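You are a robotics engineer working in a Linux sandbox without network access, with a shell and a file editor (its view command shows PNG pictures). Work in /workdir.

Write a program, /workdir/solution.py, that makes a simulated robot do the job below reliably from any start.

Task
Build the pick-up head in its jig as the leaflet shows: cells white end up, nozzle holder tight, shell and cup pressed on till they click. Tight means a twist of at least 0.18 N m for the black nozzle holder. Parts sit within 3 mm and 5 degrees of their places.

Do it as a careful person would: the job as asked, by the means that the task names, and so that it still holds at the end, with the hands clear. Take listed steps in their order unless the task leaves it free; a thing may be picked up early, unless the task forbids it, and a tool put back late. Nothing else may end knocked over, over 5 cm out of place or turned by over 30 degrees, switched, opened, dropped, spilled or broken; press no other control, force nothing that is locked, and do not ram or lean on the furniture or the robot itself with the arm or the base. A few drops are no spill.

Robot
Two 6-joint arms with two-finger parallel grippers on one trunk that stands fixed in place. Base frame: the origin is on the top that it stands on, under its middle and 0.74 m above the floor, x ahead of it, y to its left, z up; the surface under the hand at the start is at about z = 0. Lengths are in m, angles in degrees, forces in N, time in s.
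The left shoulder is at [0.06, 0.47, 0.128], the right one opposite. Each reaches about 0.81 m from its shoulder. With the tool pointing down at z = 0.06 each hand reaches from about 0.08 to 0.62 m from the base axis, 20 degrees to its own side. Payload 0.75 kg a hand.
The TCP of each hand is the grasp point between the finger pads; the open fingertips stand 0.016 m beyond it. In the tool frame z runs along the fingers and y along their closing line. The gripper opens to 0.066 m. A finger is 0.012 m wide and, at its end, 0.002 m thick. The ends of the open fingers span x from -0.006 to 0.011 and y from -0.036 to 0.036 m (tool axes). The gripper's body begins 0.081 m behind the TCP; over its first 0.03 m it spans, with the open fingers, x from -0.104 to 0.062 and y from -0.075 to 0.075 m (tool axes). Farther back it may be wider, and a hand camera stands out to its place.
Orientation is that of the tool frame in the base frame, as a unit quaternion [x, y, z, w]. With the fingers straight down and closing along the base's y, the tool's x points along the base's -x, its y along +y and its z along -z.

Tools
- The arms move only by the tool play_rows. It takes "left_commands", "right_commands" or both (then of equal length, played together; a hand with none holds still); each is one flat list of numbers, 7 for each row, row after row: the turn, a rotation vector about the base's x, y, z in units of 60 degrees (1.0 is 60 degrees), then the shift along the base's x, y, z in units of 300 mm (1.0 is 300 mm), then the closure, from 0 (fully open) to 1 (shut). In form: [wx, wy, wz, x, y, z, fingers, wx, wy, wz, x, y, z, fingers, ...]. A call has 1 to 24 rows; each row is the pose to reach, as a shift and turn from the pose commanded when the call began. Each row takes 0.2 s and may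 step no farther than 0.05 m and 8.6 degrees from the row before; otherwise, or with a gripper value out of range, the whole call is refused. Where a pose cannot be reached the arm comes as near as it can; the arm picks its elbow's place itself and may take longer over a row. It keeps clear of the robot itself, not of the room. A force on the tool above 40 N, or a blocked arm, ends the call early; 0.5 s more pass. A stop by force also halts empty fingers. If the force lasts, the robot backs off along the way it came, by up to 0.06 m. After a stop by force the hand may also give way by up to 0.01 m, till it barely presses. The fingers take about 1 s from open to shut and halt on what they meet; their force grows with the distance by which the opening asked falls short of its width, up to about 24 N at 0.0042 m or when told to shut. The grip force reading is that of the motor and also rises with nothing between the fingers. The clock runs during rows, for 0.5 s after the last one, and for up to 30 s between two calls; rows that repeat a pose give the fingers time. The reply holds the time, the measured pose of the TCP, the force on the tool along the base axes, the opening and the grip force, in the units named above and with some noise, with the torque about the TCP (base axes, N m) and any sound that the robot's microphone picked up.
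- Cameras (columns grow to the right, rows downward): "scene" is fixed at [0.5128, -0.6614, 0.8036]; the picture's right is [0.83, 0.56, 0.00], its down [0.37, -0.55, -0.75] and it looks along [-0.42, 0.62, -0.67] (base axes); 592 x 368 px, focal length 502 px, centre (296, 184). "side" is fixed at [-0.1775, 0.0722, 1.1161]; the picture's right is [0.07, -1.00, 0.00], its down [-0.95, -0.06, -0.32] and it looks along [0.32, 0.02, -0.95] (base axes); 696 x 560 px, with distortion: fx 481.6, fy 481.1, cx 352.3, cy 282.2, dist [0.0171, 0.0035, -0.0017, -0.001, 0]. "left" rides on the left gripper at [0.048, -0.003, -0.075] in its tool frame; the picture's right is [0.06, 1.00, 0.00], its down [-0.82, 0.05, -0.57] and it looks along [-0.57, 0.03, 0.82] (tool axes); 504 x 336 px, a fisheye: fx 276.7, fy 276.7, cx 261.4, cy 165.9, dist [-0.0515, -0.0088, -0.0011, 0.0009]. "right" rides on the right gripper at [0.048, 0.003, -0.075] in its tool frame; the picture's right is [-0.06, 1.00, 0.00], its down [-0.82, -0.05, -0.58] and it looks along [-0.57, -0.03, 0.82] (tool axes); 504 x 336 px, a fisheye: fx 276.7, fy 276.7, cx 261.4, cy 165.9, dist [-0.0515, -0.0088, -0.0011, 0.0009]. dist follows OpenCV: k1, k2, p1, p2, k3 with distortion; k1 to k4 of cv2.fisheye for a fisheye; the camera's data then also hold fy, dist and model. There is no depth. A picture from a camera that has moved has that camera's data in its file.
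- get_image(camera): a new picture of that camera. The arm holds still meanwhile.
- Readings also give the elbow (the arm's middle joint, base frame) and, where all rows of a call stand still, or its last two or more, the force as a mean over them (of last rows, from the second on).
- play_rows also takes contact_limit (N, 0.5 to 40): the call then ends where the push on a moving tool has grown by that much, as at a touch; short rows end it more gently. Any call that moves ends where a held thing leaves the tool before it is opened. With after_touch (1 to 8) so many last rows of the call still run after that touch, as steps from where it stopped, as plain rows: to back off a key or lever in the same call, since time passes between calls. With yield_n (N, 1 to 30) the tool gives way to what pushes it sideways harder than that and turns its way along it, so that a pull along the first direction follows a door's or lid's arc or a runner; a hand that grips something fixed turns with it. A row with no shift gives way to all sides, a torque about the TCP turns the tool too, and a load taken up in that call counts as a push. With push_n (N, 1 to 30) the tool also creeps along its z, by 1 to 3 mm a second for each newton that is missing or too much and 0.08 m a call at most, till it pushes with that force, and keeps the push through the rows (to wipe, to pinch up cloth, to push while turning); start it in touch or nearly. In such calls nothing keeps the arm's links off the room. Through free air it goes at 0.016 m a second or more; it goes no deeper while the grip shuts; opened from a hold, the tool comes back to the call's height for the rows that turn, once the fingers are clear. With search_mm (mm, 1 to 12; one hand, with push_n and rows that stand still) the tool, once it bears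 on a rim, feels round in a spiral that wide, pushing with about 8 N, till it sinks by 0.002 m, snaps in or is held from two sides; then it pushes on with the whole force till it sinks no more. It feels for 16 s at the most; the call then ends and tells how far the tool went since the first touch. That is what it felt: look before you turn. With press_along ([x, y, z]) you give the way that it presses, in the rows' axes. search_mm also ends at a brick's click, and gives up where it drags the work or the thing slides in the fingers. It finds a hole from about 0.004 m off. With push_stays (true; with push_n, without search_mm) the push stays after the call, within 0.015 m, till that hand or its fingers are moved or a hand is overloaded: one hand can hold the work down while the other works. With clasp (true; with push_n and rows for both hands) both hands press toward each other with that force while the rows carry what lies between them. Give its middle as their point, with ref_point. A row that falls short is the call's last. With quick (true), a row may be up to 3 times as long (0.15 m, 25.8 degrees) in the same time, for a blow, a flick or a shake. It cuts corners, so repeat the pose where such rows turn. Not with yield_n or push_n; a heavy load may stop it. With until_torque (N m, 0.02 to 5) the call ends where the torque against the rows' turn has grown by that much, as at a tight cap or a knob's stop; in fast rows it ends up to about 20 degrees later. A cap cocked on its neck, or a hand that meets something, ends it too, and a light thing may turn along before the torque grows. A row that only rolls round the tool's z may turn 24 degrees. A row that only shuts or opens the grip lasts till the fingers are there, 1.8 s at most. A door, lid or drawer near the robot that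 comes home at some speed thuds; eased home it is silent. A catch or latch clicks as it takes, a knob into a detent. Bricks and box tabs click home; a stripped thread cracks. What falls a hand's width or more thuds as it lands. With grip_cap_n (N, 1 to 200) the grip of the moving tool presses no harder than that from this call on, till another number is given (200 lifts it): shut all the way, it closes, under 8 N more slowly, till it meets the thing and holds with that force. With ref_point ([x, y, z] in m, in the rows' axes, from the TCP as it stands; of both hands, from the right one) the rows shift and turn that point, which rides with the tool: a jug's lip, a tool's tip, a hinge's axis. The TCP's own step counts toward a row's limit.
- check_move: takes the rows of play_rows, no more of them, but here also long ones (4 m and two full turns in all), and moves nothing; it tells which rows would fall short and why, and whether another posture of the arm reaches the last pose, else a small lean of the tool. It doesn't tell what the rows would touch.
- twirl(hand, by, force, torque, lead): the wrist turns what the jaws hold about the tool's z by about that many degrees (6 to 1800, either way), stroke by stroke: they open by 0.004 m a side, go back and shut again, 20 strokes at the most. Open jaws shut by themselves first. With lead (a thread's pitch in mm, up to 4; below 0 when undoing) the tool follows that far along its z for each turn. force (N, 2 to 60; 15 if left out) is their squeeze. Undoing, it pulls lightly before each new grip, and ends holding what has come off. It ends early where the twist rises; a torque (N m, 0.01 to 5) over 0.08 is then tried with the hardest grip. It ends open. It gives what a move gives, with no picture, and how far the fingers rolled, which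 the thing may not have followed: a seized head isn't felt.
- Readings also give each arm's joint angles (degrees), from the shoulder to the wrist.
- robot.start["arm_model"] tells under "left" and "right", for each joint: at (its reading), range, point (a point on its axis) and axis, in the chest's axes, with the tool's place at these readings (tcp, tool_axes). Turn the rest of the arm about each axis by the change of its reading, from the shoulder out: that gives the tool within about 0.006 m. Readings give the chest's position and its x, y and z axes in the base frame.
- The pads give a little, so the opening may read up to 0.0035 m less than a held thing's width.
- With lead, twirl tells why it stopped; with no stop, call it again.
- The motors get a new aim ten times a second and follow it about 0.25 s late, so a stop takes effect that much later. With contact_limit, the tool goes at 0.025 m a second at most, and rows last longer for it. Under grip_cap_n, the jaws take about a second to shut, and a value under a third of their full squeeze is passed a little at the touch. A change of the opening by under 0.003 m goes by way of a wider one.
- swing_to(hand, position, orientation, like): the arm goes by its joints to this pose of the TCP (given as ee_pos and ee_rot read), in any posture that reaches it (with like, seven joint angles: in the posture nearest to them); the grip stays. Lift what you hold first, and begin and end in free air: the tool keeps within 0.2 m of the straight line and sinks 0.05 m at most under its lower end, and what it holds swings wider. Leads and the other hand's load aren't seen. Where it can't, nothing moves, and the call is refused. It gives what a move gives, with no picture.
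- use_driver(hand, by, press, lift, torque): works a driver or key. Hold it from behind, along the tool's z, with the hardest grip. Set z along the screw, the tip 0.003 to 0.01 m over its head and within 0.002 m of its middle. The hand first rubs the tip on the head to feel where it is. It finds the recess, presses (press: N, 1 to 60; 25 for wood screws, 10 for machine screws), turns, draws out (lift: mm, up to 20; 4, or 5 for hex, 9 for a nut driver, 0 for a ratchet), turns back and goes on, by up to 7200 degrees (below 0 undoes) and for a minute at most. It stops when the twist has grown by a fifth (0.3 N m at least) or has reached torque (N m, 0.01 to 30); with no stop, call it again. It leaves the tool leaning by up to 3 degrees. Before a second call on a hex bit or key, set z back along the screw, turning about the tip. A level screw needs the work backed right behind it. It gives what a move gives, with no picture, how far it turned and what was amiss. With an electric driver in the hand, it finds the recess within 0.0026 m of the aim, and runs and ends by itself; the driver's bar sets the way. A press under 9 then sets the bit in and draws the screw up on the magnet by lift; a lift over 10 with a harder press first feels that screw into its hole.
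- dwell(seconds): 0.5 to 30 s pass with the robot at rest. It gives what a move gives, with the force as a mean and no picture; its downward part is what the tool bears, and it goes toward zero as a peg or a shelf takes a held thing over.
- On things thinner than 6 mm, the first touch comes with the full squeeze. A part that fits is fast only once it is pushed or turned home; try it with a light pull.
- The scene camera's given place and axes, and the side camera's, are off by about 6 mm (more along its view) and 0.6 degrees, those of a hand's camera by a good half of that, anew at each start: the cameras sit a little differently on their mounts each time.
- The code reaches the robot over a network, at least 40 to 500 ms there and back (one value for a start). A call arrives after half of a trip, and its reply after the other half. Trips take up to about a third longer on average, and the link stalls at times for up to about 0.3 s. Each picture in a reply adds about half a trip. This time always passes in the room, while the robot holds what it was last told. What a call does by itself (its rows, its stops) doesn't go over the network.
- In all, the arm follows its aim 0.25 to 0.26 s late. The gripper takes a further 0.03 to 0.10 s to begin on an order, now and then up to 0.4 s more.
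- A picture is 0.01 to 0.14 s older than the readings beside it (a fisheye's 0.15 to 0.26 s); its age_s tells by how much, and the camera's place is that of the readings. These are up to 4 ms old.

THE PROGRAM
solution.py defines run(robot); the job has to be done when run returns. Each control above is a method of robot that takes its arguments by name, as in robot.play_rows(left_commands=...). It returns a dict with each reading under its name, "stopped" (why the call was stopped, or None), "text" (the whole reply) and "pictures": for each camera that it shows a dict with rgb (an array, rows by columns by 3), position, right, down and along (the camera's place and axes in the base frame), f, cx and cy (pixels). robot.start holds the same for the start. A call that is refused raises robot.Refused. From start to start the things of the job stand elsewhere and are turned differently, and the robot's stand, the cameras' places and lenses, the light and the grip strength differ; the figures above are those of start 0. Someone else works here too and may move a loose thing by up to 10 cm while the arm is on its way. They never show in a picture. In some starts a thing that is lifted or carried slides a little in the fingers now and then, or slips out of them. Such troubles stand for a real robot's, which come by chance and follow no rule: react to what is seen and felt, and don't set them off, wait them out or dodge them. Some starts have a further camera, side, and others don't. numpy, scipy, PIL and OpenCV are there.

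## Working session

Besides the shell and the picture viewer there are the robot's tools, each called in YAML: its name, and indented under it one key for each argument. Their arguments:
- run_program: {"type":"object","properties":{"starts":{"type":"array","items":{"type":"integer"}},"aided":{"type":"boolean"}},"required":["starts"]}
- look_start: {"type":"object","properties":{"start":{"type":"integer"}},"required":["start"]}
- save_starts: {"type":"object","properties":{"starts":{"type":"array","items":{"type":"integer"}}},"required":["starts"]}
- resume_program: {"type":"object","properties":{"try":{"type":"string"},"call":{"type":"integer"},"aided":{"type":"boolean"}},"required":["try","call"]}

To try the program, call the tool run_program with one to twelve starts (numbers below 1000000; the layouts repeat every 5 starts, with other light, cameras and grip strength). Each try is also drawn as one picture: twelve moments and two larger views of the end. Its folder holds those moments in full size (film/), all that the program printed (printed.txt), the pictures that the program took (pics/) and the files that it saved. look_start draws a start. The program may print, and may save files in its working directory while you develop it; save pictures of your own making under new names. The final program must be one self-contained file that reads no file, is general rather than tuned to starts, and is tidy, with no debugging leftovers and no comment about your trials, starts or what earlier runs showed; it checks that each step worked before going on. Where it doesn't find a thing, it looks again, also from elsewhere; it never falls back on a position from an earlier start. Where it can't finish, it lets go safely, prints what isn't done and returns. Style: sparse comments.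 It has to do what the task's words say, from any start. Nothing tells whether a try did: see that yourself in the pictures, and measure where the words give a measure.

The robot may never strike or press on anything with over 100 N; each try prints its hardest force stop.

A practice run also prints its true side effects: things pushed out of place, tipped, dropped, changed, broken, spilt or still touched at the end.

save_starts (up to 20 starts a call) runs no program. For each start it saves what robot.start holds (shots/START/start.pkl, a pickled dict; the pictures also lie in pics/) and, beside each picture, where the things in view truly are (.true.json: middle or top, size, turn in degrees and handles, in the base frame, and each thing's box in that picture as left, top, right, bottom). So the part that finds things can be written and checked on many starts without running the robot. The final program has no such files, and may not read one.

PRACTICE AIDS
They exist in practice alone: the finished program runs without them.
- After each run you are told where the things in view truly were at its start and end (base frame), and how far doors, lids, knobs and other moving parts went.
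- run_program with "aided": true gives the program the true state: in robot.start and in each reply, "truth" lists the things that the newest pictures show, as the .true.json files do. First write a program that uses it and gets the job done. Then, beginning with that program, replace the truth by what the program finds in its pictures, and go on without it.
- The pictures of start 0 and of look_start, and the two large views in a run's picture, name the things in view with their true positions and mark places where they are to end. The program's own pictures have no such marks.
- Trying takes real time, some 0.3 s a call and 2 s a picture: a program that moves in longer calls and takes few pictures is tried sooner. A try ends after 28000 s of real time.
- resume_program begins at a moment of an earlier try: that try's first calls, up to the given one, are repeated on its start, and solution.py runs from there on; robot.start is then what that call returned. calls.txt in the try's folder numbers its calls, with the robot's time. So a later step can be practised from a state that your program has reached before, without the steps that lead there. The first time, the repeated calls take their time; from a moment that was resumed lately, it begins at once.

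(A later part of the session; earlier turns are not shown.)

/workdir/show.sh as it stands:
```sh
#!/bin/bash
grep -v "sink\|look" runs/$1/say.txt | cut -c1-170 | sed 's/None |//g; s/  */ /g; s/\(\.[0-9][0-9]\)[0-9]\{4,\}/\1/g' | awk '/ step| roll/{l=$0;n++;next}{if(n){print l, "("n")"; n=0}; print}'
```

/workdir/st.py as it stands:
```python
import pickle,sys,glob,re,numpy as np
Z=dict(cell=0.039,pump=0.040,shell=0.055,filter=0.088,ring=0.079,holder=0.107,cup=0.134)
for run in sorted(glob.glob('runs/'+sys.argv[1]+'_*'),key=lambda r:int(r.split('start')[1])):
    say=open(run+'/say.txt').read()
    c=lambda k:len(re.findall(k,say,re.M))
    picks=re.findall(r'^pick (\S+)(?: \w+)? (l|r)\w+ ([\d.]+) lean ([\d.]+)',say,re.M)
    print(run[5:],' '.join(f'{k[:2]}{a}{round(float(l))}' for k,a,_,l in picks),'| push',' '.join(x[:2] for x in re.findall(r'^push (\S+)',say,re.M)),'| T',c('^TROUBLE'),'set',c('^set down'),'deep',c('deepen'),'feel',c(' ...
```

run_program:
  starts: [19,20,21,22,23,24,25,26,27,28,29]
  aided: true

```text
start 19: the program ran to its end; ended at 1451 s after 992 calls; force stops 0; side effects: none; picture: runs/047_start19/film.png
truly, at the start (base frame, m): purple cell middle [0.104, -0.301, 0.029], turned -119.0 degrees; purple cell middle [0.126, -0.261, 0.029], turned -119.0 degrees; small air pump middle [0.148, -0.222, 0.03], turned -119.0 degrees; yellow filter middle [0.17, -0.183, 0.016], turned -119.0 degrees; green seal ring middle [0.055, 0.095, 0.015], turned -58.0 degrees; white shell middle [0.018, -0.308, 0.035], turned 97.0 degrees; black nozzle holder middle [0.098, -0.034, 0.026], turned -129.0 degrees; red suction cup middle [-0.036, 0.131, 0.009], turned -98.0 degrees; parts block middle [0.137, -0.242, 0.007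], turned 61.0 degrees; white sample box left lid wing middle [0.151, 0.449, 0.002], turned to 0.0 degrees (shut 90.0, open 0.0); white sample box left back ear middle [0.162, 0.55, 0.002], turned to 0.0 degrees (shut 90.0, open 0.0); white sample box left side middle [0.162, 0.652, 0.002], turned to 0.0 degrees (shut 90.0, open 0.0); white sample box lid middle [0.05, 0.452, 0.002], turned to -0.0 degrees (shut 90.0, open 0.0); grey end plate middle [0.01, -0.14, 0.018], turned 90.0 degrees; white sample box lid flap middle [0.05, 0.36, 0.002], turned to 0.0 degrees (shut 90.0, open 0.0)
truly, at the end (base frame, m): purple cell middle [0.0, -0.13, 0.039], turned -125.0 degrees; purple cell middle [0.0, -0.149, 0.039], turned -69.0 degrees; small air pump middle [0.019, -0.14, 0.04], turned 22.0 degrees; yellow filter middle [0.01, -0.14, 0.088], turned -72.0 degrees; green seal ring middle [0.01, -0.139, 0.079], turned -55.0 degrees; white shell middle [0.01, -0.14, 0.055], turned 89.0 degrees; black nozzle holder middle [0.01, -0.14, 0.107], turned -102.0 degrees; red suction cup middle [0.01, -0.14, 0.134], turned -90.0 degrees; white sample box left lid wing middle [0.151, 0.449, 0.002], turned to 0.0 degrees (shut 90.0, open 0.0); parts block middle [0.137, -0.241, 0.007], turned 60.0 degrees; white sample box left back ear middle [0.162, 0.55, 0.002], turned to 0.0 degrees (shut 90.0, open 0.0); white sample box lid flap middle [0.05, 0.36, 0.002], turned to 0.0 degrees (shut 90.0, open 0.0); white sample box lid middle [0.05, 0.452, 0.002], turned to -0.0 degrees (shut 90.0, open 0.0); white sample box back wall middle [0.05, 0.549, 0.002], turned to -0.0 degrees (shut 90.0, open 0.0); white sample box left side middle [0.162, 0.652, 0.002], turned to 0.0 degrees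 (shut 90.0, open 0.0); white sample box right lid wing middle [-0.051, 0.449, 0.002], turned to 0.0 degrees (shut 90.0, open 0.0)
truly, parts that move: white sample box left lid wing turns from 90 (shut) to 0 (open) degrees: 0 at the start, 0 to 0 on the way, 0 at the end; white sample box left back ear turns from 90 (shut) to 0 (open) degrees: 0 at the start, 0 to 0 on the way, 0 at the end; white sample box left side turns from 90 (shut) to 0 (open) degrees: 0 at the start, 0 to 0 on the way, 0 at the end; white sample box lid turns from 90 (shut) to 0 (open) degrees: -0 at the start, -0 to -0 on the way, -0 at the end; white sample box lid flap turns from 90 (shut) to 0 (open) degrees: 0 at the start, 0 to 0 on the way, 0 at the end; white sample box left front ear turns from 90 (shut) to 0 (open) degrees: -0 at the start, -0 to -0 on the way, -0 at the end; white sample box right lid wing turns from 90 (shut) to 0 (open) degrees: 0 at the start, 0 to 0 on the way, 0 at the end; white sample box back wall turns from 90 (shut) to 0 (open) degrees: -0 at the start, -0 to -0 on the way, -0 at the end
The pick-up head is built.

start 20: the program ran to its end; ended at 1133 s after 850 calls; force stops 0; side effects: none; picture: runs/047_start20/film.png
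truly, at the start (base frame, m): purple cell middle [0.015, 0.256, 0.029], turned 103.0 degrees; purple cell middle [0.026, 0.212, 0.029], turned 103.0 degrees; small air pump middle [0.036, 0.168, 0.03], turned 103.0 degrees; yellow filter middle [0.046, 0.124, 0.016], turned 103.0 degrees; green seal ring middle [0.171, -0.023, 0.015], turned 82.0 degrees; white shell middle [0.164, 0.212, 0.035], turned -95.0 degrees; black nozzle holder middle [0.117, -0.131, 0.026], turned 128.0 degrees; red suction cup middle [0.211, -0.146, 0.009], turned 115.0 degrees; leaflet middle [0.439, -0.53, 0.133], turned -90.0 degrees; white sample box right lid wing middle [0.201, -0.499, 0.002], turned to 0.0 degrees (shut 90.0, open 0.0); white sample box right back ear middle [0.212, -0.6, 0.002], turned to 0.0 degrees (shut 90.0, open 0.0); white sample box right side middle [0.212, -0.702, 0.002], turned to -0.0 degrees (shut 90.0, open 0.0); white sample box lid middle [0.1, -0.502, 0.002], turned to -0.0 degrees (shut 90.0, open 0.0); white sample box lid flap middle [0.1, -0.41, 0.002], turned to 0.0 degrees (shut 90.0, open 0.0); white sample box back wall middle [0.1, -0.599, 0.002], turned to -0.0 degrees (shut 90.0, open 0.0); white sample box middle [0.1, -0.702, 0.002], turned 0.0 degrees
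truly, at the end (base frame, m): purple cell middle [0.15, 0.08, 0.039], turned 127.0 degrees; purple cell middle [0.15, 0.099, 0.039], turned 122.0 degrees; small air pump middle [0.131, 0.09, 0.04], turned 168.0 degrees; yellow filter middle [0.14, 0.09, 0.088], turned 117.0 degrees; green seal ring middle [0.14, 0.09, 0.079], turned 74.0 degrees; white shell middle [0.14, 0.09, 0.055], turned -90.0 degrees; black nozzle holder middle [0.14, 0.09, 0.107], turned 119.0 degrees; red suction cup middle [0.14, 0.09, 0.134], turned 131.0 degrees; leaflet middle [0.439, -0.53, 0.133], turned -90.0 degrees; white sample box right lid wing middle [0.201, -0.499, 0.002], turned to 0.0 degrees (shut 90.0, open 0.0); white sample box lid flap middle [0.1, -0.41, 0.002], turned to 0.0 degrees (shut 90.0, open 0.0); white sample box lid middle [0.1, -0.502, 0.002], turned to -0.0 degrees (shut 90.0, open 0.0); white sample box right back ear middle [0.212, -0.6, 0.002], turned to 0.0 degrees (shut 90.0, open 0.0); white sample box back wall middle [0.1, -0.599, 0.002], turned to -0.0 degrees (shut 90.0, open 0.0); parts block middle [0.031, 0.19, 0.007], turned -77.0 degrees; leaflet middle [0.425, -0.046, 0.133], turned -83.0 degrees
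truly, parts that move: white sample box right lid wing turns from 90 (shut) to 0 (open) degrees: 0 at the start, 0 to 0 on the way, 0 at the end; white sample box right back ear turns from 90 (shut) to 0 (open) degrees: 0 at the start, 0 to 0 on the way, 0 at the end; white sample box right side turns from 90 (shut) to 0 (open) degrees: -0 at the start, -0 to -0 on the way, -0 at the end; white sample box lid turns from 90 (shut) to 0 (open) degrees: -0 at the start, -0 to -0 on the way, -0 at the end; white sample box lid flap turns from 90 (shut) to 0 (open) degrees: 0 at the start, 0 to 0 on the way, 0 at the end; white sample box back wall turns from 90 (shut) to 0 (open) degrees: -0 at the start, -0 to -0 on the way, -0 at the end; white sample box left back ear turns from 90 (shut) to 0 (open) degrees: 0 at the start, 0 to 0 on the way, 0 at the end
Fitting the seal ring: the seal ring is not between the fingers.
The pick-up head is built.

start 21: the program ran to its end; ended at 1072 s after 726 calls; force stops 0; side effects: none; picture: runs/047_start21/film.png
truly, at the start (base frame, m): purple cell middle [0.064, 0.304, 0.029], turned 87.0 degrees; purple cell middle [0.061, 0.259, 0.029], turned 87.0 degrees; small air pump middle [0.058, 0.214, 0.03], turned 87.0 degrees; yellow filter middle [0.056, 0.169, 0.016], turned 87.0 degrees; green seal ring middle [0.131, -0.076, 0.015], turned 74.0 degrees; white shell middle [0.243, 0.225, 0.035], turned -88.0 degrees; black nozzle holder middle [0.039, -0.076, 0.026], turned 95.0 degrees; red suction cup middle [0.109, -0.152, 0.009], turned 117.0 degrees; leaflet middle [0.389, -0.58, 0.133], turned -90.0 degrees; white sample box right lid wing middle [0.151, -0.549, 0.002], turned to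 0.0 degrees (shut 90.0, open 0.0); white sample box right back ear middle [0.162, -0.65, 0.002], turned to 0.0 degrees (shut 90.0, open 0.0); parts block middle [0.06, 0.236, 0.007], turned -93.0 degrees; white sample box lid middle [0.05, -0.552, 0.002], turned to -0.0 degrees (shut 90.0, open 0.0); white sample box back wall middle [0.05, -0.649, 0.002], turned to -0.0 degrees (shut 90.0, open 0.0)
truly, at the end (base frame, m): purple cell middle [0.1, 0.03, 0.039], turned 100.0 degrees; purple cell middle [0.1, 0.049, 0.039], turned 90.0 degrees; small air pump middle [0.081, 0.039, 0.04], turned 147.0 degrees; yellow filter middle [0.091, 0.04, 0.088], turned 94.0 degrees; green seal ring middle [0.09, 0.04, 0.079], turned 74.0 degrees; white shell middle [0.09, 0.04, 0.055], turned -90.0 degrees; black nozzle holder middle [0.09, 0.04, 0.107], turned 98.0 degrees; red suction cup middle [0.09, 0.04, 0.134], turned 137.0 degrees; leaflet middle [0.389, -0.58, 0.133], turned -90.0 degrees; white sample box right lid wing middle [0.151, -0.549, 0.002], turned to 0.0 degrees (shut 90.0, open 0.0); parts block middle [0.06, 0.237, 0.007], turned -93.0 degrees; leaflet middle [0.313, -0.055, 0.133], turned -100.0 degrees; white sample box lid middle [0.05, -0.552, 0.002], turned to -0.0 degrees (shut 90.0, open 0.0); white sample box right back ear middle [0.162, -0.65, 0.002], turned to 0.0 degrees (shut 90.0, open 0.0); seal rest middle [0.127, -0.073, 0.008], turned -107.0 degrees
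truly, parts that move: white sample box right lid wing turns from 90 (shut) to 0 (open) degrees: 0 at the start, 0 to 0 on the way, 0 at the end; white sample box right back ear turns from 90 (shut) to 0 (open) degrees: 0 at the start, 0 to 0 on the way, 0 at the end; white sample box lid turns from 90 (shut) to 0 (open) degrees: -0 at the start, -0 to -0 on the way, -0 at the end; white sample box back wall turns from 90 (shut) to 0 (open) degrees: -0 at the start, -0 to -0 on the way, -0 at the end; white sample box right side turns from 90 (shut) to 0 (open) degrees: -0 at the start, -0 to -0 on the way, -0 at the end; white sample box left lid wing turns from 90 (shut) to 0 (open) degrees: 0 at the start, 0 to 0 on the way, 0 at the end
The pick-up head is built.

start 22: the program ran to its end; ended at 1189 s after 747 calls; force stops 0; side effects: none; picture: runs/047_start22/film.png
truly, at the start (base frame, m): purple cell middle [0.003, 0.338, 0.029], turned 93.0 degrees; purple cell middle [0.005, 0.293, 0.029], turned 93.0 degrees; small air pump middle [0.007, 0.248, 0.03], turned 93.0 degrees; yellow filter middle [0.009, 0.203, 0.016], turned 93.0 degrees; green seal ring middle [0.033, -0.097, 0.015], turned 63.0 degrees; white shell middle [0.104, 0.336, 0.035], turned -98.0 degrees; black nozzle holder middle [0.173, 0.001, 0.026], turned 103.0 degrees; red suction cup middle [0.131, -0.231, 0.009], turned 115.0 degrees; leaflet middle [0.439, -0.53, 0.133], turned -90.0 degrees; white sample box right lid wing middle [0.201, -0.499, 0.002], turned to 0.0 degrees (shut 90.0, open 0.0); white sample box right back ear middle [0.212, -0.6, 0.002], turned to 0.0 degrees (shut 90.0, open 0.0); leaflet middle [0.369, 0.106, 0.133], turned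 -92.0 degrees; white sample box right side middle [0.212, -0.702, 0.002], turned to -0.0 degrees (shut 90.0, open 0.0); white sample box lid middle [0.1, -0.502, 0.002], turned to -0.0 degrees (shut 90.0, open 0.0); white sample box lid flap middle [0.1, -0.41, 0.002], turned to 0.0 degrees (shut 90.0, open 0.0); white sample box back wall middle [0.1, -0.599, 0.002], turned to -0.0 degrees (shut 90.0, open 0.0)
truly, at the end (base frame, m): purple cell middle [0.15, 0.08, 0.039], turned 146.0 degrees; purple cell middle [0.15, 0.099, 0.039], turned 123.0 degrees; small air pump middle [0.13, 0.09, 0.04], turned -170.0 degrees; yellow filter middle [0.14, 0.09, 0.088], turned 118.0 degrees; green seal ring middle [0.141, 0.089, 0.079], turned 30.0 degrees; white shell middle [0.14, 0.09, 0.055], turned -90.0 degrees; black nozzle holder middle [0.14, 0.09, 0.107], turned 98.0 degrees; red suction cup middle [0.14, 0.09, 0.134], turned 121.0 degrees; leaflet middle [0.439, -0.53, 0.133], turned -90.0 degrees; white sample box right lid wing middle [0.201, -0.499, 0.002], turned to 0.0 degrees (shut 90.0, open 0.0); white sample box lid flap middle [0.1, -0.41, 0.002], turned to 0.0 degrees (shut 90.0, open 0.0); white sample box lid middle [0.1, -0.502, 0.002], turned to -0.0 degrees (shut 90.0, open 0.0); leaflet middle [0.369, 0.106, 0.133], turned -92.0 degrees; white sample box right back ear middle [0.212, -0.6, 0.002], turned to 0.0 degrees (shut 90.0, open 0.0); parts block middle [0.006, 0.27, 0.007], turned -87.0 degrees; white sample box back wall middle [0.1, -0.599, 0.002], turned to -0.0 degrees (shut 90.0, open 0.0)
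truly, parts that move: white sample box right lid wing turns from 90 (shut) to 0 (open) degrees: 0 at the start, 0 to 0 on the way, 0 at the end; white sample box right back ear turns from 90 (shut) to 0 (open) degrees: 0 at the start, 0 to 0 on the way, 0 at the end; white sample box right side turns from 90 (shut) to 0 (open) degrees: -0 at the start, -0 to -0 on the way, -0 at the end; white sample box lid turns from 90 (shut) to 0 (open) degrees: -0 at the start, -0 to -0 on the way, -0 at the end; white sample box lid flap turns from 90 (shut) to 0 (open) degrees: 0 at the start, 0 to 0 on the way, 0 at the end; white sample box back wall turns from 90 (shut) to 0 (open) degrees: -0 at the start, -0 to -0 on the way, -0 at the end
Fitting the seal ring: the seal ring is not between the fingers.
The pick-up head is built.

start 23: the program ran to its end; ended at 1188 s after 838 calls; force stops 0; side effects: none; picture: runs/047_start23/film.png
truly, at the start (base frame, m): purple cell middle [0.009, 0.309, 0.029], turned 102.0 degrees; purple cell middle [0.018, 0.265, 0.029], turned 102.0 degrees; small air pump middle [0.027, 0.221, 0.03], turned 102.0 degrees; yellow filter middle [0.036, 0.177, 0.016], turned 102.0 degrees; green seal ring middle [0.027, -0.118, 0.015], turned 68.0 degrees; white shell middle [0.248, 0.142, 0.035], turned -74.0 degrees; black nozzle holder middle [0.144, -0.174, 0.026], turned 117.0 degrees; red suction cup middle [0.189, -0.29, 0.009], turned 115.0 degrees; leaflet middle [0.389, -0.58, 0.133], turned -90.0 degrees; leaflet middle [0.392, 0.15, 0.133], turned -89.0 degrees; white sample box right lid wing middle [0.151, -0.549, 0.002], turned to 0.0 degrees (shut 90.0, open 0.0); white sample box right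 back ear middle [0.162, -0.65, 0.002], turned to 0.0 degrees (shut 90.0, open 0.0); parts block middle [0.023, 0.243, 0.007], turned -78.0 degrees; white sample box lid middle [0.05, -0.552, 0.002], turned to -0.0 degrees (shut 90.0, open 0.0); white sample box back wall middle [0.05, -0.649, 0.002], turned to -0.0 degrees (shut 90.0, open 0.0)
truly, at the end (base frame, m): purple cell middle [0.1, 0.03, 0.039], turned -34.0 degrees; purple cell middle [0.1, 0.049, 0.039], turned 141.0 degrees; small air pump middle [0.081, 0.04, 0.04], turned -123.0 degrees; yellow filter middle [0.09, 0.039, 0.088], turned 117.0 degrees; green seal ring middle [0.09, 0.039, 0.079], turned 55.0 degrees; white shell middle [0.09, 0.04, 0.055], turned -90.0 degrees; black nozzle holder middle [0.09, 0.04, 0.107], turned 119.0 degrees; red suction cup middle [0.09, 0.04, 0.134], turned 145.0 degrees; leaflet middle [0.389, -0.58, 0.133], turned -90.0 degrees; leaflet middle [0.392, 0.15, 0.133], turned -89.0 degrees; white sample box right lid wing middle [0.151, -0.549, 0.002], turned to 0.0 degrees (shut 90.0, open 0.0); white sample box lid middle [0.05, -0.552, 0.002], turned to -0.0 degrees (shut 90.0, open 0.0); white sample box right back ear middle [0.162, -0.65, 0.002], turned to 0.0 degrees (shut 90.0, open 0.0); parts block middle [0.023, 0.24, 0.007], turned -78.0 degrees; white sample box back wall middle [0.05, -0.649, 0.002], turned to -0.0 degrees (shut 90.0, open 0.0)
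truly, parts that move: white sample box right lid wing turns from 90 (shut) to 0 (open) degrees: 0 at the start, 0 to 0 on the way, 0 at the end; white sample box right back ear turns from 90 (shut) to 0 (open) degrees: 0 at the start, 0 to 0 on the way, 0 at the end; white sample box lid turns from 90 (shut) to 0 (open) degrees: -0 at the start, -0 to -0 on the way, -0 at the end; white sample box back wall turns from 90 (shut) to 0 (open) degrees: -0 at the start, -0 to -0 on the way, -0 at the end; white sample box right side turns from 90 (shut) to 0 (open) degrees: -0 at the start, -0 to -0 on the way, -0 at the end; white sample box left lid wing turns from 90 (shut) to 0 (open) degrees: 0 at the start, 0 to 0 on the way, 0 at the end
The pick-up head is built.

start 24: the program ran to its end; ended at 1148 s after 828 calls; force stops 0; side effects: none; picture: runs/047_start24/film.png
truly, at the start (base frame, m): purple cell middle [0.104, -0.301, 0.029], turned -119.0 degrees; purple cell middle [0.126, -0.261, 0.029], turned -119.0 degrees; small air pump middle [0.148, -0.222, 0.03], turned -119.0 degrees; yellow filter middle [0.17, -0.183, 0.016], turned -119.0 degrees; green seal ring middle [0.055, 0.095, 0.015], turned -58.0 degrees; white shell middle [0.018, -0.308, 0.035], turned 97.0 degrees; black nozzle holder middle [0.098, -0.034, 0.026], turned -129.0 degrees; red suction cup middle [-0.036, 0.131, 0.009], turned -98.0 degrees; white sample box left back ear middle [0.162, 0.55, 0.002], turned to 0.0 degrees (shut 90.0, open 0.0); white sample box left side middle [0.162, 0.652, 0.002], turned to 0.0 degrees (shut 90.0, open 0.0); white sample box lid flap middle [0.05, 0.36, 0.002], turned to 0.0 degrees (shut 90.0, open 0.0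); white sample box left front ear middle [0.162, 0.754, 0.002], turned to -0.0 degrees (shut 90.0, open 0.0); parts block middle [0.137, -0.242, 0.007], turned 61.0 degrees
truly, at the end (base frame, m): purple cell middle [0.0, -0.131, 0.039], turned -80.0 degrees; purple cell middle [0.0, -0.15, 0.039], turned -69.0 degrees; small air pump middle [0.019, -0.14, 0.04], turned 31.0 degrees; yellow filter middle [0.01, -0.14, 0.088], turned -100.0 degrees; green seal ring middle [0.009, -0.14, 0.079], turned -54.0 degrees; white shell middle [0.01, -0.14, 0.055], turned 88.0 degrees; black nozzle holder middle [0.01, -0.14, 0.107], turned -109.0 degrees; red suction cup middle [0.01, -0.14, 0.134], turned -91.0 degrees; white sample box left lid wing middle [0.152, 0.449, 0.002], turned to 0.0 degrees (shut 90.0, open 0.0); parts block middle [0.138, -0.24, 0.007], turned 61.0 degrees; white sample box left back ear middle [0.162, 0.55, 0.002], turned to 0.0 degrees (shut 90.0, open 0.0); white sample box lid flap middle [0.05, 0.36, 0.002], turned to 0.0 degrees (shut 90.0, open 0.0); white sample box lid middle [0.05, 0.452, 0.002], turned to -0.0 degrees (shut 90.0, open 0.0); white sample box back wall middle [0.05, 0.549, 0.002], turned to -0.0 degrees (shut 90.0, open 0.0); white sample box left side middle [0.162, 0.652, 0.002], turned to 0.0 degrees (shut 90.0, open 0.0); white sample box middle [0.05, 0.652, 0.002], turned 180.0 degrees
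truly, parts that move: white sample box left back ear turns from 90 (shut) to 0 (open) degrees: 0 at the start, 0 to 0 on the way, 0 at the end; white sample box left side turns from 90 (shut) to 0 (open) degrees: 0 at the start, 0 to 0 on the way, 0 at the end; white sample box lid flap turns from 90 (shut) to 0 (open) degrees: 0 at the start, 0 to 0 on the way, 0 at the end; white sample box left front ear turns from 90 (shut) to 0 (open) degrees: -0 at the start, -0 to -0 on the way, -0 at the end; white sample box left lid wing turns from 90 (shut) to 0 (open) degrees: 0 at the start, 0 to 0 on the way, 0 at the end; white sample box lid turns from 90 (shut) to 0 (open) degrees: -0 at the start, -0 to -0 on the way, -0 at the end; white sample box back wall turns from 90 (shut) to 0 (open) degrees: -0 at the start, -0 to -0 on the way, -0 at the end; white sample box right lid wing turns from 90 (shut) to 0 (open) degrees: 0 at the start, 0 to 0 on the way, 0 at the end
The pick-up head is built.

start 25: the program ran to its end; ended at 941 s after 650 calls; force stops 0; side effects: none; picture: runs/047_start25/film.png
truly, at the start (base frame, m): purple cell middle [0.015, 0.256, 0.029], turned 103.0 degrees; purple cell middle [0.026, 0.212, 0.029], turned 103.0 degrees; small air pump middle [0.036, 0.168, 0.03], turned 103.0 degrees; yellow filter middle [0.046, 0.124, 0.016], turned 103.0 degrees; green seal ring middle [0.171, -0.023, 0.015], turned 82.0 degrees; white shell middle [0.164, 0.212, 0.035], turned -95.0 degrees; black nozzle holder middle [0.117, -0.131, 0.026], turned 128.0 degrees; red suction cup middle [0.211, -0.146, 0.009], turned 115.0 degrees; leaflet middle [0.439, -0.53, 0.133], turned -90.0 degrees; white sample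 box right lid wing middle [0.201, -0.499, 0.002], turned to 0.0 degrees (shut 90.0, open 0.0); white sample box right back ear middle [0.212, -0.6, 0.002], turned to 0.0 degrees (shut 90.0, open 0.0); white sample box right side middle [0.212, -0.702, 0.002], turned to -0.0 degrees (shut 90.0, open 0.0); white sample box lid middle [0.1, -0.502, 0.002], turned to -0.0 degrees (shut 90.0, open 0.0); white sample box lid flap middle [0.1, -0.41, 0.002], turned to 0.0 degrees (shut 90.0, open 0.0); white sample box back wall middle [0.1, -0.599, 0.002], turned to -0.0 degrees (shut 90.0, open 0.0); white sample box middle [0.1, -0.702, 0.002], turned 0.0 degrees
truly, at the end (base frame, m): purple cell middle [0.149, 0.08, 0.039], turned 126.0 degrees; purple cell middle [0.15, 0.099, 0.039], turned 121.0 degrees; small air pump middle [0.13, 0.089, 0.04], turned 179.0 degrees; yellow filter middle [0.141, 0.09, 0.088], turned 129.0 degrees; green seal ring middle [0.14, 0.089, 0.079], turned 74.0 degrees; white shell middle [0.14, 0.09, 0.055], turned -91.0 degrees; black nozzle holder middle [0.14, 0.09, 0.107], turned 121.0 degrees; red suction cup middle [0.14, 0.09, 0.134], turned 131.0 degrees; leaflet middle [0.439, -0.53, 0.133], turned -90.0 degrees; white sample box right lid wing middle [0.201, -0.499, 0.002], turned to 0.0 degrees (shut 90.0, open 0.0); white sample box lid flap middle [0.1, -0.41, 0.002], turned to 0.0 degrees (shut 90.0, open 0.0); white sample box lid middle [0.1, -0.502, 0.002], turned to -0.0 degrees (shut 90.0, open 0.0); white sample box right back ear middle [0.212, -0.6, 0.002], turned to 0.0 degrees (shut 90.0, open 0.0); white sample box back wall middle [0.1, -0.599, 0.002], turned to -0.0 degrees (shut 90.0, open 0.0); parts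 block middle [0.031, 0.191, 0.007], turned -77.0 degrees; leaflet middle [0.425, -0.046, 0.133], turned -83.0 degrees
truly, parts that move: white sample box right lid wing turns from 90 (shut) to 0 (open) degrees: 0 at the start, 0 to 0 on the way, 0 at the end; white sample box right back ear turns from 90 (shut) to 0 (open) degrees: 0 at the start, 0 to 0 on the way, 0 at the end; white sample box right side turns from 90 (shut) to 0 (open) degrees: -0 at the start, -0 to -0 on the way, -0 at the end; white sample box lid turns from 90 (shut) to 0 (open) degrees: -0 at the start, -0 to -0 on the way, -0 at the end; white sample box lid flap turns from 90 (shut) to 0 (open) degrees: 0 at the start, 0 to 0 on the way, 0 at the end; white sample box back wall turns from 90 (shut) to 0 (open) degrees: -0 at the start, -0 to -0 on the way, -0 at the end
The pick-up head is built.

start 26: the program ran to its end; ended at 2158 s after 1614 calls; force stops 0; side effects: none; picture: runs/047_start26/film.png
truly, at the start (base frame, m): purple cell middle [0.064, 0.304, 0.029], turned 87.0 degrees; purple cell middle [0.061, 0.259, 0.029], turned 87.0 degrees; small air pump middle [0.058, 0.214, 0.03], turned 87.0 degrees; yellow filter middle [0.056, 0.169, 0.016], turned 87.0 degrees; green seal ring middle [0.131, -0.076, 0.015], turned 74.0 degrees; white shell middle [0.243, 0.225, 0.035], turned -88.0 degrees; black nozzle holder middle [0.039, -0.076, 0.026], turned 95.0 degrees; red suction cup middle [0.109, -0.152, 0.009], turned 117.0 degrees; leaflet middle [0.389, -0.58, 0.133], turned -90.0 degrees; white sample box right lid wing middle [0.151, -0.549, 0.002], turned to 0.0 degrees (shut 90.0, open 0.0); white sample box right back ear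 middle [0.162, -0.65, 0.002], turned to 0.0 degrees (shut 90.0, open 0.0); parts block middle [0.06, 0.236, 0.007], turned -93.0 degrees; white sample box lid middle [0.05, -0.552, 0.002], turned to -0.0 degrees (shut 90.0, open 0.0); white sample box back wall middle [0.05, -0.649, 0.002], turned to -0.0 degrees (shut 90.0, open 0.0)
truly, at the end (base frame, m): purple cell middle [0.227, 0.095, 0.007], turned -172.0 degrees; purple cell middle [0.099, 0.05, 0.039], turned 78.0 degrees; small air pump middle [0.055, 0.214, 0.03], turned 89.0 degrees; yellow filter middle [0.054, 0.169, 0.016], turned 89.0 degrees; green seal ring middle [0.131, -0.076, 0.015], turned 74.0 degrees; white shell middle [0.243, 0.225, 0.035], turned -88.0 degrees; black nozzle holder middle [0.039, -0.076, 0.026], turned 95.0 degrees; red suction cup middle [0.109, -0.152, 0.009], turned 117.0 degrees; leaflet middle [0.389, -0.58, 0.133], turned -90.0 degrees; white sample box right lid wing middle [0.151, -0.549, 0.002], turned to 0.0 degrees (shut 90.0, open 0.0); leaflet middle [0.313, -0.055, 0.133], turned -100.0 degrees; parts block middle [0.056, 0.236, 0.007], turned -91.0 degrees; white sample box lid middle [0.05, -0.552, 0.002], turned to -0.0 degrees (shut 90.0, open 0.0); white sample box right back ear middle [0.162, -0.65, 0.002], turned to 0.0 degrees (shut 90.0, open 0.0); seal rest middle [0.131, -0.076, 0.008], turned -106.0 degrees; white sample box back wall middle [0.05, -0.649, 0.002], turned to -0.0 degrees (shut 90.0, open 0.0)
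truly, parts that move: white sample box right lid wing turns from 90 (shut) to 0 (open) degrees: 0 at the start, 0 to 0 on the way, 0 at the end; white sample box right back ear turns from 90 (shut) to 0 (open) degrees: 0 at the start, 0 to 0 on the way, 0 at the end; white sample box lid turns from 90 (shut) to 0 (open) degrees: -0 at the start, -0 to -0 on the way, -0 at the end; white sample box back wall turns from 90 (shut) to 0 (open) degrees: -0 at the start, -0 to -0 on the way, -0 at the end; white sample box right side turns from 90 (shut) to 0 (open) degrees: -0 at the start, -0 to -0 on the way, -0 at the end; white sample box left lid wing turns from 90 (shut) to 0 (open) degrees: 0 at the start, 0 to 0 on the way, 0 at the end
Fitting the cell: the cell does not go in.
Fitting the cell: the cell does not go in.
Fitting the cell: the cell does not go in.
Fitting the cell: the right arm was stopped (stopped in row 3 (right hand): the held thing left the tool; the commanded pose is now the measured one).
Fitting the cell: the right arm cannot reach [ 0.15 -0.17  0.05].
Fitting the cell: the cell is not between the fingers.
Fitting the cell: the cell is not between the fingers.
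Fitting the cell: the left arm fell short.
Fitting the cell: the left arm fell short.
Fitting the cell: the left arm fell short.
Fitting the cell: the left arm fell short.
Gave up: the cell could not be fitted. Not fitted: cell, pump, shell, filter, seal ring, nozzle holder, cup.

start 27: the program ran to its end; ended at 1128 s after 748 calls; force stops 0; side effects: none; picture: runs/047_start27/film.png
truly, at the start (base frame, m): purple cell middle [0.002, 0.338, 0.029], turned 93.0 degrees; purple cell middle [0.005, 0.293, 0.029], turned 93.0 degrees; small air pump middle [0.007, 0.248, 0.03], turned 93.0 degrees; yellow filter middle [0.009, 0.203, 0.016], turned 93.0 degrees; green seal ring middle [0.033, -0.097, 0.015], turned 63.0 degrees; white shell middle [0.104, 0.336, 0.035], turned -98.0 degrees; black nozzle holder middle [0.173, 0.001, 0.026], turned 103.0 degrees; red suction cup middle [0.132, -0.231, 0.009], turned 115.0 degrees; leaflet middle [0.369, 0.106, 0.133], turned -92.0 degrees; grey end plate middle [0.14, 0.09, 0.018], turned -90.0 degrees; seal rest middle [0.033, -0.097, 0.008], turned -117.0 degrees; parts block middle [0.006, 0.271, 0.007], turned -87.0 degrees
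truly, at the end (base frame, m): purple cell middle [0.15, 0.08, 0.039], turned 100.0 degrees; purple cell middle [0.15, 0.099, 0.039], turned 124.0 degrees; small air pump middle [0.13, 0.09, 0.04], turned -120.0 degrees; yellow filter middle [0.14, 0.089, 0.088], turned 120.0 degrees; green seal ring middle [0.14, 0.09, 0.079], turned -30.0 degrees; white shell middle [0.14, 0.09, 0.055], turned -90.0 degrees; black nozzle holder middle [0.14, 0.09, 0.107], turned 90.0 degrees; red suction cup middle [0.14, 0.09, 0.134], turned 121.0 degrees; leaflet middle [0.439, -0.53, 0.133], turned -90.0 degrees; white sample box right lid wing middle [0.202, -0.499, 0.002], turned to 0.0 degrees (shut 90.0, open 0.0); white sample box lid flap middle [0.1, -0.41, 0.002], turned to 0.0 degrees (shut 90.0, open 0.0); white sample box lid middle [0.1, -0.502, 0.002], turned to -0.0 degrees (shut 90.0, open 0.0); leaflet middle [0.369, 0.106, 0.133], turned -92.0 degrees; white sample box right back ear middle [0.212, -0.6, 0.002], turned to 0.0 degrees (shut 90.0, open 0.0); parts block middle [0.006, 0.271, 0.007], turned -87.0 degrees; white sample box back wall middle [0.1, -0.599, 0.002], turned to -0.0 degrees (shut 90.0, open 0.0)
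truly, parts that move: white sample box lid flap turns from 90 (shut) to 0 (open) degrees: 0 at the start, 0 to 0 on the way, 0 at the end; white sample box right lid wing turns from 90 (shut) to 0 (open) degrees: 0 at the start, 0 to 0 on the way, 0 at the end; white sample box lid turns from 90 (shut) to 0 (open) degrees: -0 at the start, -0 to -0 on the way, -0 at the end; white sample box right back ear turns from 90 (shut) to 0 (open) degrees: 0 at the start, 0 to 0 on the way, 0 at the end; white sample box back wall turns from 90 (shut) to 0 (open) degrees: -0 at the start, -0 to -0 on the way, -0 at the end
The pick-up head is built.

start 28: the program ran to its end; ended at 1524 s after 1067 calls; force stops 0; side effects: none; picture: runs/047_start28/film.png
truly, at the start (base frame, m): purple cell middle [0.009, 0.309, 0.029], turned 102.0 degrees; purple cell middle [0.018, 0.265, 0.029], turned 102.0 degrees; small air pump middle [0.027, 0.221, 0.03], turned 102.0 degrees; yellow filter middle [0.036, 0.177, 0.016], turned 102.0 degrees; green seal ring middle [0.027, -0.118, 0.015], turned 68.0 degrees; white shell middle [0.248, 0.142, 0.035], turned -74.0 degrees; black nozzle holder middle [0.144, -0.174, 0.026], turned 117.0 degrees; red suction cup middle [0.189, -0.29, 0.009], turned 115.0 degrees; leaflet middle [0.389, -0.58, 0.133], turned -90.0 degrees; leaflet middle [0.392, 0.15, 0.133], turned -89.0 degrees; white sample box right lid wing middle [0.151, -0.549, 0.002], turned to 0.0 degrees (shut 90.0, open 0.0); white sample box right back ear middle [0.162, -0.65, 0.002], turned to 0.0 degrees (shut 90.0, open 0.0); white sample box lid middle [0.05, -0.552, 0.002], turned to -0.0 degrees (shut 90.0, open 0.0); white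 sample box back wall middle [0.05, -0.649, 0.002], turned to -0.0 degrees (shut 90.0, open 0.0)
truly, at the end (base frame, m): purple cell middle [0.1, 0.03, 0.039], turned -35.0 degrees; purple cell middle [0.1, 0.05, 0.039], turned 142.0 degrees; small air pump middle [0.081, 0.04, 0.04], turned -124.0 degrees; yellow filter middle [0.09, 0.04, 0.088], turned 142.0 degrees; green seal ring middle [0.09, 0.04, 0.079], turned 60.0 degrees; white shell middle [0.09, 0.04, 0.055], turned -91.0 degrees; black nozzle holder middle [0.09, 0.04, 0.107], turned 119.0 degrees; red suction cup middle [0.09, 0.04, 0.134], turned 144.0 degrees; leaflet middle [0.389, -0.58, 0.133], turned -90.0 degrees; leaflet middle [0.392, 0.15, 0.133], turned -89.0 degrees; white sample box right lid wing middle [0.151, -0.549, 0.002], turned to 0.0 degrees (shut 90.0, open 0.0); parts block middle [0.023, 0.241, 0.007], turned -79.0 degrees; white sample box lid middle [0.05, -0.552, 0.002], turned to -0.0 degrees (shut 90.0, open 0.0); white sample box right back ear middle [0.162, -0.65, 0.002], turned to 0.0 degrees (shut 90.0, open 0.0)
truly, parts that move: white sample box right lid wing turns from 90 (shut) to 0 (open) degrees: 0 at the start, 0 to 0 on the way, 0 at the end; white sample box right back ear turns from 90 (shut) to 0 (open) degrees: 0 at the start, 0 to 0 on the way, 0 at the end; white sample box lid turns from 90 (shut) to 0 (open) degrees: -0 at the start, -0 to -0 on the way, -0 at the end; white sample box back wall turns from 90 (shut) to 0 (open) degrees: -0 at the start, -0 to -0 on the way, -0 at the end; white sample box right side turns from 90 (shut) to 0 (open) degrees: -0 at the start, -0 to -0 on the way, -0 at the end; white sample box left lid wing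 turns from 90 (shut) to 0 (open) degrees: 0 at the start, 0 to 0 on the way, 0 at the end
The pick-up head is built.

start 29: the program ran to its end; ended at 1408 s after 816 calls; force stops 0; side effects: none; picture: runs/047_start29/film.png
truly, at the start (base frame, m): purple cell middle [0.104, -0.301, 0.029], turned -119.0 degrees; purple cell middle [0.126, -0.261, 0.029], turned -119.0 degrees; small air pump middle [0.148, -0.222, 0.03], turned -119.0 degrees; yellow filter middle [0.17, -0.183, 0.016], turned -119.0 degrees; green seal ring middle [0.055, 0.095, 0.015], turned -58.0 degrees; white shell middle [0.018, -0.308, 0.035], turned 97.0 degrees; black nozzle holder middle [0.098, -0.034, 0.026], turned -129.0 degrees; red suction cup middle [-0.036, 0.131, 0.009], turned -98.0 degrees; white sample box left lid wing middle [0.151, 0.449, 0.002], turned to 0.0 degrees (shut 90.0, open 0.0); white sample box left back ear middle [0.162, 0.55, 0.002], turned to 0.0 degrees (shut 90.0, open 0.0); white sample box left side middle [0.162, 0.652, 0.002], turned to 0.0 degrees (shut 90.0, open 0.0); parts block middle [0.137, -0.242, 0.007], turned 61.0 degrees; white sample box lid middle [0.05, 0.452, 0.002], turned to -0.0 degrees (shut 90.0, open 0.0); white sample box back wall middle [0.05, 0.549, 0.002], turned to -0.0 degrees (shut 90.0, open 0.0); white sample box lid flap middle [0.05, 0.36, 0.002], turned to 0.0 degrees (shut 90.0, open 0.0); white sample box left front ear middle [0.162, 0.754, 0.002], turned to -0.0 degrees (shut 90.0, open 0.0)
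truly, at the end (base frame, m): purple cell middle [0.001, -0.13, 0.039], turned -125.0 degrees; purple cell middle [0.0, -0.15, 0.039], turned -68.0 degrees; small air pump middle [0.019, -0.14, 0.04], turned 23.0 degrees; yellow filter middle [0.01, -0.14, 0.088], turned -98.0 degrees; green seal ring middle [0.01, -0.14, 0.079], turned -51.0 degrees; white shell middle [0.01, -0.14, 0.055], turned 90.0 degrees; black nozzle holder middle [0.01, -0.14, 0.107], turned -97.0 degrees; red suction cup middle [0.01, -0.14, 0.134], turned -77.0 degrees; white sample box left lid wing middle [0.151, 0.449, 0.002], turned to 0.0 degrees (shut 90.0, open 0.0); parts block middle [0.137, -0.24, 0.007], turned 60.0 degrees; white sample box left back ear middle [0.162, 0.55, 0.002], turned to 0.0 degrees (shut 90.0, open 0.0); white sample box lid flap middle [0.05, 0.36, 0.002], turned to 0.0 degrees (shut 90.0, open 0.0); white sample box lid middle [0.05, 0.452, 0.002], turned to -0.0 degrees (shut 90.0, open 0.0); white sample box back wall middle [0.05, 0.549, 0.002], turned to -0.0 degrees (shut 90.0, open 0.0); white sample box left side middle [0.162, 0.652, 0.002], turned to 0.0 degrees (shut 90.0, open 0.0); white sample box right lid wing middle [-0.051, 0.449, 0.002], turned to 0.0 degrees (shut 90.0, open 0.0)
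truly, parts that move: white sample box left lid wing turns from 90 (shut) to 0 (open) degrees: 0 at the start, 0 to 0 on the way, 0 at the end; white sample box left back ear turns from 90 (shut) to 0 (open) degrees: 0 at the start, 0 to 0 on the way, 0 at the end; white sample box left side turns from 90 (shut) to 0 (open) degrees: 0 at the start, 0 to 0 on the way, 0 at the end; white sample box lid turns from 90 (shut) to 0 (open) degrees: -0 at the start, -0 to -0 on the way, -0 at the end; white sample box back wall turns from 90 (shut) to 0 (open) degrees: -0 at the start, -0 to -0 on the way, -0 at the end; white sample box lid flap turns from 90 (shut) to 0 (open) degrees: 0 at the start, 0 to 0 on the way, 0 at the end; white sample box left front ear turns from 90 (shut) to 0 (open) degrees: -0 at the start, -0 to -0 on the way, -0 at the end; white sample box right lid wing turns from 90 (shut) to 0 (open) degrees: 0 at the start, 0 to 0 on the way, 0 at the end
The pick-up head is built.
```

```bash
cd /workdir && python3 st.py 047; ./show.sh 047_start26 | head -120
```

```text
047_start19 cer0 cer12 pur0 shr6 fir0 ser0 nor0 cul28 | push cu | T 0 set 0 deep 0 feel 1 enter 6 pop 0 ring ['17.72']
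047_start20 cel0 cel0 pul0 shl0 fil0 sel0 sel0 nor12 cur12 | push se se cu | T 1 set 0 deep 3 feel 0 enter 8 pop 0 ring ['19.41']
047_start21 cel6 cel20 pul0 shl0 shl0 fil0 sel0 nol6 cur0 cur0 cur0 | push pu cu | T 0 set 0 deep 0 feel 1 enter 11 pop 0 ring ['18.7']
047_start22 cel0 cel36 pul0 shl28 fil0 ser0 ser0 nol0 cur12 | push cu | T 1 set 0 deep 0 feel 1 enter 7 pop 0 ring ['18.47']
047_start23 cel12 cel20 pul0 shl6 fil0 ser0 nor0 cur0 | push se cu | T 0 set 0 deep 0 feel 0 enter 6 pop 0 ring ['16.77']
047_start24 cer0 cer12 pur0 shr6 fir0 ser0 nor0 cul28 | push se cu | T 0 set 0 deep 0 feel 0 enter 7 pop 0 ring ['17.67']
047_start25 cel0 cel0 pul0 shl0 fil0 sel0 nor12 cur12 | push cu | T 0 set 0 deep 0 feel 1 enter 7 pop 0 ring ['19.4']
047_start26 cel6 cel0 cel0 cel0 cel20 cer50 cer90 cer50 cel0 cel65 cel0 cel65 | push  | T 11 set 9 deep 0 feel 0 enter 14 pop 0 ring []
047_start27 cel6 cel28 pul0 shl28 fil0 ser0 nol0 cur12 | push ce cu | T 0 set 0 deep 0 feel 0 enter 6 pop 0 ring ['16.17']
047_start28 cel12 cel20 pul0 shl6 fil0 ser0 nor0 cur0 | push se cu | T 0 set 0 deep 1 feel 0 enter 7 pop 0 ring ['16.96']
047_start29 cer0 cer12 pur0 shr6 fir0 ser0 nor0 cul28 | push se cu | T 0 set 0 deep 0 feel 0 enter 6 pop 0 ring ['17.37']
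 route 1 [0.3] 6
 route 1 [0.3] 6
 route 1 [0.3] 23
 route 1 [0.3] 20
 route 1 [0.3] 3
 route 1 [0.3] 4
 route 1 [0.3] 5
 route 1 [0.3] 13
 enter rack 0.74 0.97 [ 61.99 243.55 6.5 ] [ 0. -0. 1.]
 enter shell 0.86 1.0 [244.34 225.28 35.03] [-0. -0. 1.]
 enter jig 0.63 0.74 [81.24 56.02 8.1 ] [ 0. -0. 1.]
 enter cup 0.95 0.9 [ 88.51 -136.48 9. ] [-0. 0. 1.]
 route 1 [0.3] 23
 route 1 [0.3] 20
 route 1 [0.3] 4
 route 1 [0.3] 4
 route 1 [0.3] 5
 route 1 [0.3] 13
 enter seal ring 0.56 0.86 [109.52 -61.66 14.5 ] [ 0. -0. 1.]
 enter nozzle holder 0.72 0.89 [ 16.12 -64.44 25.5 ] [0. 0. 1.]
leaflet 1627.83 1 0.16 -0.04 0.14
 route 1 [0.3] 15
 merits [0.67 0.3 0. 0.32]
 result [-0.04 0.2 0.02 -0. 0. 0.04] [([0.09, 0.04, 0.018], 0)]
== checkpoint 0 call 34 t None
pick cell left 0.38 lean 6.00 yaw 266.72
 route 1 [0.3] 7
 route 1 [0.3] 3
 held 0.0131 31.8 [-1.21 -0. 39.6 ] [6.01 0. ]
insert cell 0.0
 route 1 [0.3] 9
 step [-0.24 -0.13 2.18] [-0.1 -2. 5.3]  (71)
TROUBLE the cell does not go in call 346
set down cell 1.36 [150. 150. 0.] 1.0
 route 1 [0.3] 5
 step [-0.45 0.29 2.4 ] [-1.5 1.2 7. ]  (4)
pick cell left 0.01 lean 0.0 yaw 279.28
 route 1 [0.3] 2
 route 1 [0.3] 2
 held 0.0131 32.0 [ 1.79 -0. 42.11] [-0.07 0. ]
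insert cell 0.0
 route 1 [0.3] 5
 step [ 0.7 -0.22 -1.05] [ 0.3 -0.6 9.5]  (96)
TROUBLE the cell does not go in call 674
set down cell 1.28 [150. 150. 0.] 1.0
 route 1 [0.3] 5
 step [0.17 0.03 0.35] [-1.1 1.7 6.1]  (4)
pick cell left 0.0 lean 0.0 yaw 279.66
 route 1 [0.3] 2
 route 1 [0.3] 2
 held 0.0131 32.2 [ 2.49 -0. 43.2 ] [0.01 0. ]
insert cell 0.0
 route 1 [0.3] 5
 step [-0.32 -0.68 0.48] [ 0.4 -1.7 4.3]  (96)
TROUBLE the cell does not go in call 1022
set down cell 1.26 [150. 150. 0.] 1.0
 route 1 [0.3] 5
 step [ 0.35 -0.26 3.09] [-0.1 0.7 6.4]  (2)
pick cell left 0.0 lean 0.0 yaw 279.57
 route 1 [0.3] 2
 route 1 [0.3] 2
 held 0.0131 32.3 [ 1.99 0. 41.01] [ 0.13 -0. ]
insert cell 0.0
 route 1 [0.3] 5
 step [ 0.53 -0.02 -9.78] [ 0.2 -1.2 2.5]  (83)
 route 1 [0.3] 3
 merits [0.7 0.68 0. 0. 0.37 0.28]
 result [-0.33 0.14 -0.63 -0.11 -0.4 -0. ] [([0.06, 0.304, 0.029], 0), ([0.099, 0.05, 0.039], 0)]
== checkpoint 1 call 1319 t None
pick cell left 1.25 lean 19.99 yaw 256.63
 route 1 [0.3] 8
 route 1 [0.3] 3
 held 0.0131 31.8 [-12.01 -0. 39.32] [19.65 0. ]
insert cell 0.14
 route 1 [0.3] 11
 step [ 0.4 0.33 -18.49] [ 0.7 -4.2 -0.7]  (1)
 route 1 [0.3] 7
 merits [0. 0. 0. 0. 0. 0.]
 result False [([0.124, -0.031, 0.007], 90), ([0.099, 0.05, 0.039], 0)]
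 route 1 [0.3] 13
 merits [0. 0. 0. 0. 0. 0.]
 result False [([0.124, -0.031, 0.007], 90), ([0.099, 0.05, 0.039], 0)]
 route 1 [0.3] 12
 merits [0. 0. 0. 0. 0. 0.]
 merits [0. 0. 0.32 0.36 0. 0. 0. 0. ]
 result False [([0.124, -0.031, 0.007], 90), ([0.099, 0.05, 0.039], 0)]
 route 1 [0.3] 10
 route 1 [0.3] 20
 route 1 [0.3] 3
 enter rack 0.59 0.77 [ 54.96 241.19 6.5 ] [0. 0. 1.]
 route 1 [0.3] 4
 route 1 [0.3] 5
 route 1 [0.3] 13
 route 1 [0.3] 23
 route 1 [0.3] 21
 route 1 [0.3] 4
 enter cell 0.78 0.8125 [124.38 -26.19 6.27] [0.99 0.14 0. ]
pick cell right 10.65 lean 50.0 yaw 179.60
 route 1 [0.3] 19
 route 1 [0.3] 3
 held 0.011 32.3 [-17.7 -0. 43.95] [43.87 0. ]
TROUBLE the right arm was stopped (stopped in row 3 (right hand): the held thing left the tool; the commanded pose is now the measured one) call 1396
 route 5 [np.float64(2.16), np.float64(1.11), np.float64(1.1), np.float64(1.1), np.float64(1.11)] 35
 route 1 [0.3] 23
 route 1 [0.3] 20
 route 1 [0.3] 4
 route 1 [0.3] 4
 route 1 [0.3] 5
 route 1 [0.3] 13
 route 1 [0.3] 23
 route 1 [0.3] 21
 route 1 [0.3] 4
 enter cell 0.80 0.77 [124.3 -26.36 5.73] [ 0.99 0.12 -0.04]
pick cell right 11.24 lean 90.0 yaw 6.91
 route 1 [0.3] 16
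 route 1 [0.3] 3
 held 0.0131 32.2 [39.89 -0. 18.7 ] [-57.3 0. ]
insert cell 31.62
set down cell 10.48 [ 156.83 -125.69 7.1 ] 1.11e-16
 route 1 [0.3] 41
```

```bash
cd /workdir && grep -n "" runs/047_start26/say.txt | sed -n 26,135p | grep -v sink | cut -c1-170 | sed 's/None |//g; s/  */ /g'; cat t24.py
```

```text
26:== checkpoint 0 call 34 t None
27:pick cell left 0.38 lean 6.000000000000026 yaw 266.72198380478613
28: route 1 [0.3] 7
29: look12 c36 [-0.64 -0.94 0.72 -0.13 0.14 0. ] rack:0.98 jig:0.83 shel:0.00 cell:0.97 pump:0.73 cell:0.83 filt:0.86 
30: route 1 [0.3] 3
31: look13 c38 [ 0.24 -0.59 -0.03 0.04 0.02 -0.03] rack:0.89 jig:0.90 shel:0.00 cell:0.90 cell:0.90 pump:0.67 filt:0.89 
37: look14 c43 [ 0. -0.45 -0.49 -0.12 0.03 0.05] rack:0.96 shel:0.00 cell:0.97 cell:0.91 pump:0.66 filt:0.84 
50: held 0.0131 31.8 [-1.21 -0. 39.6 ] [6.01 0. ]
51: look15 c56 [ 0.25 0.16 -0.02 0. -0.03 -0.04] cell:0.00 rack:0.85 jig:0.67 shel:0.00 cell:0.89 pump:0.64 filt:0.87 held [-1.21 -0. 39.6 ] [6.01 0. ]
52:insert cell 0.0
53: route 1 [0.3] 9
54: look16 c58 [-0.25 0.03 -1.55 0.28 0. -0.17] cell:0.00 jig:0.82 end :0.77 seal:0.60 cup:0.90 held [-1.21 -0. 39.6 ] [6.01 0. ]
55: look17 c60 [ 0.33 -0.31 -0.73 -0.03 0.01 0.01] cell:0.00 jig:0.82 end :0.73 seal:0.68 cup:0.87 held [-1.21 -0. 39.6 ] [6.01 0. ]
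56: look18 c62 [ 0.08 -0.25 -0.54 0.03 0.05 0.03] cell:0.00 jig:0.81 end :0.91 seal:0.69 cup:0.88 held [-1.21 -0. 39.6 ] [6.01 0. ]
60: look19 c65 [-0.05 -0.39 0.01 -0.06 -0.01 -0.01] cell:0.00 jig:0.85 end :0.75 seal:0.74 cup:1.00 held [-1.21 -0. 39.6 ] [6.01 0. ]
67: step [ 0.17 -0.51 1.52] [ 0.6 -2. 1. ] 
68: step [-0.5 -0.53 1.23] [ 0.2 -2.5 1.8] 
69: step [-0.48 -0.98 0.71] [ 0.3 -2.5 5.3] 
75: look20 c78 [ 0.25 0.14 -0.14 0. -0.05 0.04] cell:0.00 jig:0.75 end :0.90 seal:0.69 cup:0.83 held [-1.21 -0. 39.6 ] [6.01 0. ]
82: step [-0.77 0.07 3.27] [-0.5 0.2 2.3] 
83: step [-0.64 -0.47 2.67] [ 0.5 -1.7 2.2] 
84: step [-0.79 -0.93 1.97] [ 0.6 -0.7 2.3] 
85: step [-0.79 -0.52 0.38] [-0.3 0.1 6.9] 
94: look21 c95 [-0.11 -0.05 -0.09 -0.02 0.03 0.01] cell:0.00 jig:0.85 end :0.69 seal:0.71 cup:0.91 held [-1.21 -0. 39.6 ] [6.01 0. ]
102: step [-0.39 0.09 0.62] [0.8 1.2 4.2] 
103: step [-0.2 -0.61 0.61] [1.1 1.1 5.6] 
104: step [-0.2 -0.72 0.71] [-0.5 1.4 2.8] 
105: step [-0.2 -0.82 0.61] [-0.5 2.7 5.1] 
106: step [ 0.08 -1.73 0.39] [-0.1 -1.1 10.6] 
115: look22 c114 [ 0.05 0.02 -0.02 -0.01 -0. 0.05] cell:0.00 jig:0.83 end :0.76 seal:0.71 cup:1.00 held [-1.21 -0. 39.6 ] [6.01 0. ]
120: step [-0.16 -0.68 4.47] [ 0.5 -1.6 1.6] 
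121: step [-0.13 0.49 2.67] [-0.5 -1. 2. ] 
122: step [ 0.12 -0.07 2.37] [-0.3 -0.8 1.4] 
123: step [0.02 0.14 1.48] [-0.3 0.7 2.4] 
124: step [-0.09 0.14 0.37] [-0.4 -0.8 5.2] 
import pickle,numpy as np,sys
st,L=pickle.load(open(f'runs/{sys.argv[1]}/log.pkl','rb'))
n=0
for i,l in enumerate(L):
    if l[0]=='get_image':
        n+=1
        if int(sys.argv[2])<=n<=int(sys.argv[3]): print(n,i,[(t['name'][-5:],(np.array(t.get('centre'))*1000).round().astype(int).tolist(),t.get('yaw'),t.get('tilt')) for t in l[2]['truth'] if any(k in t['name'] for k in sys.argv[4:])])
```

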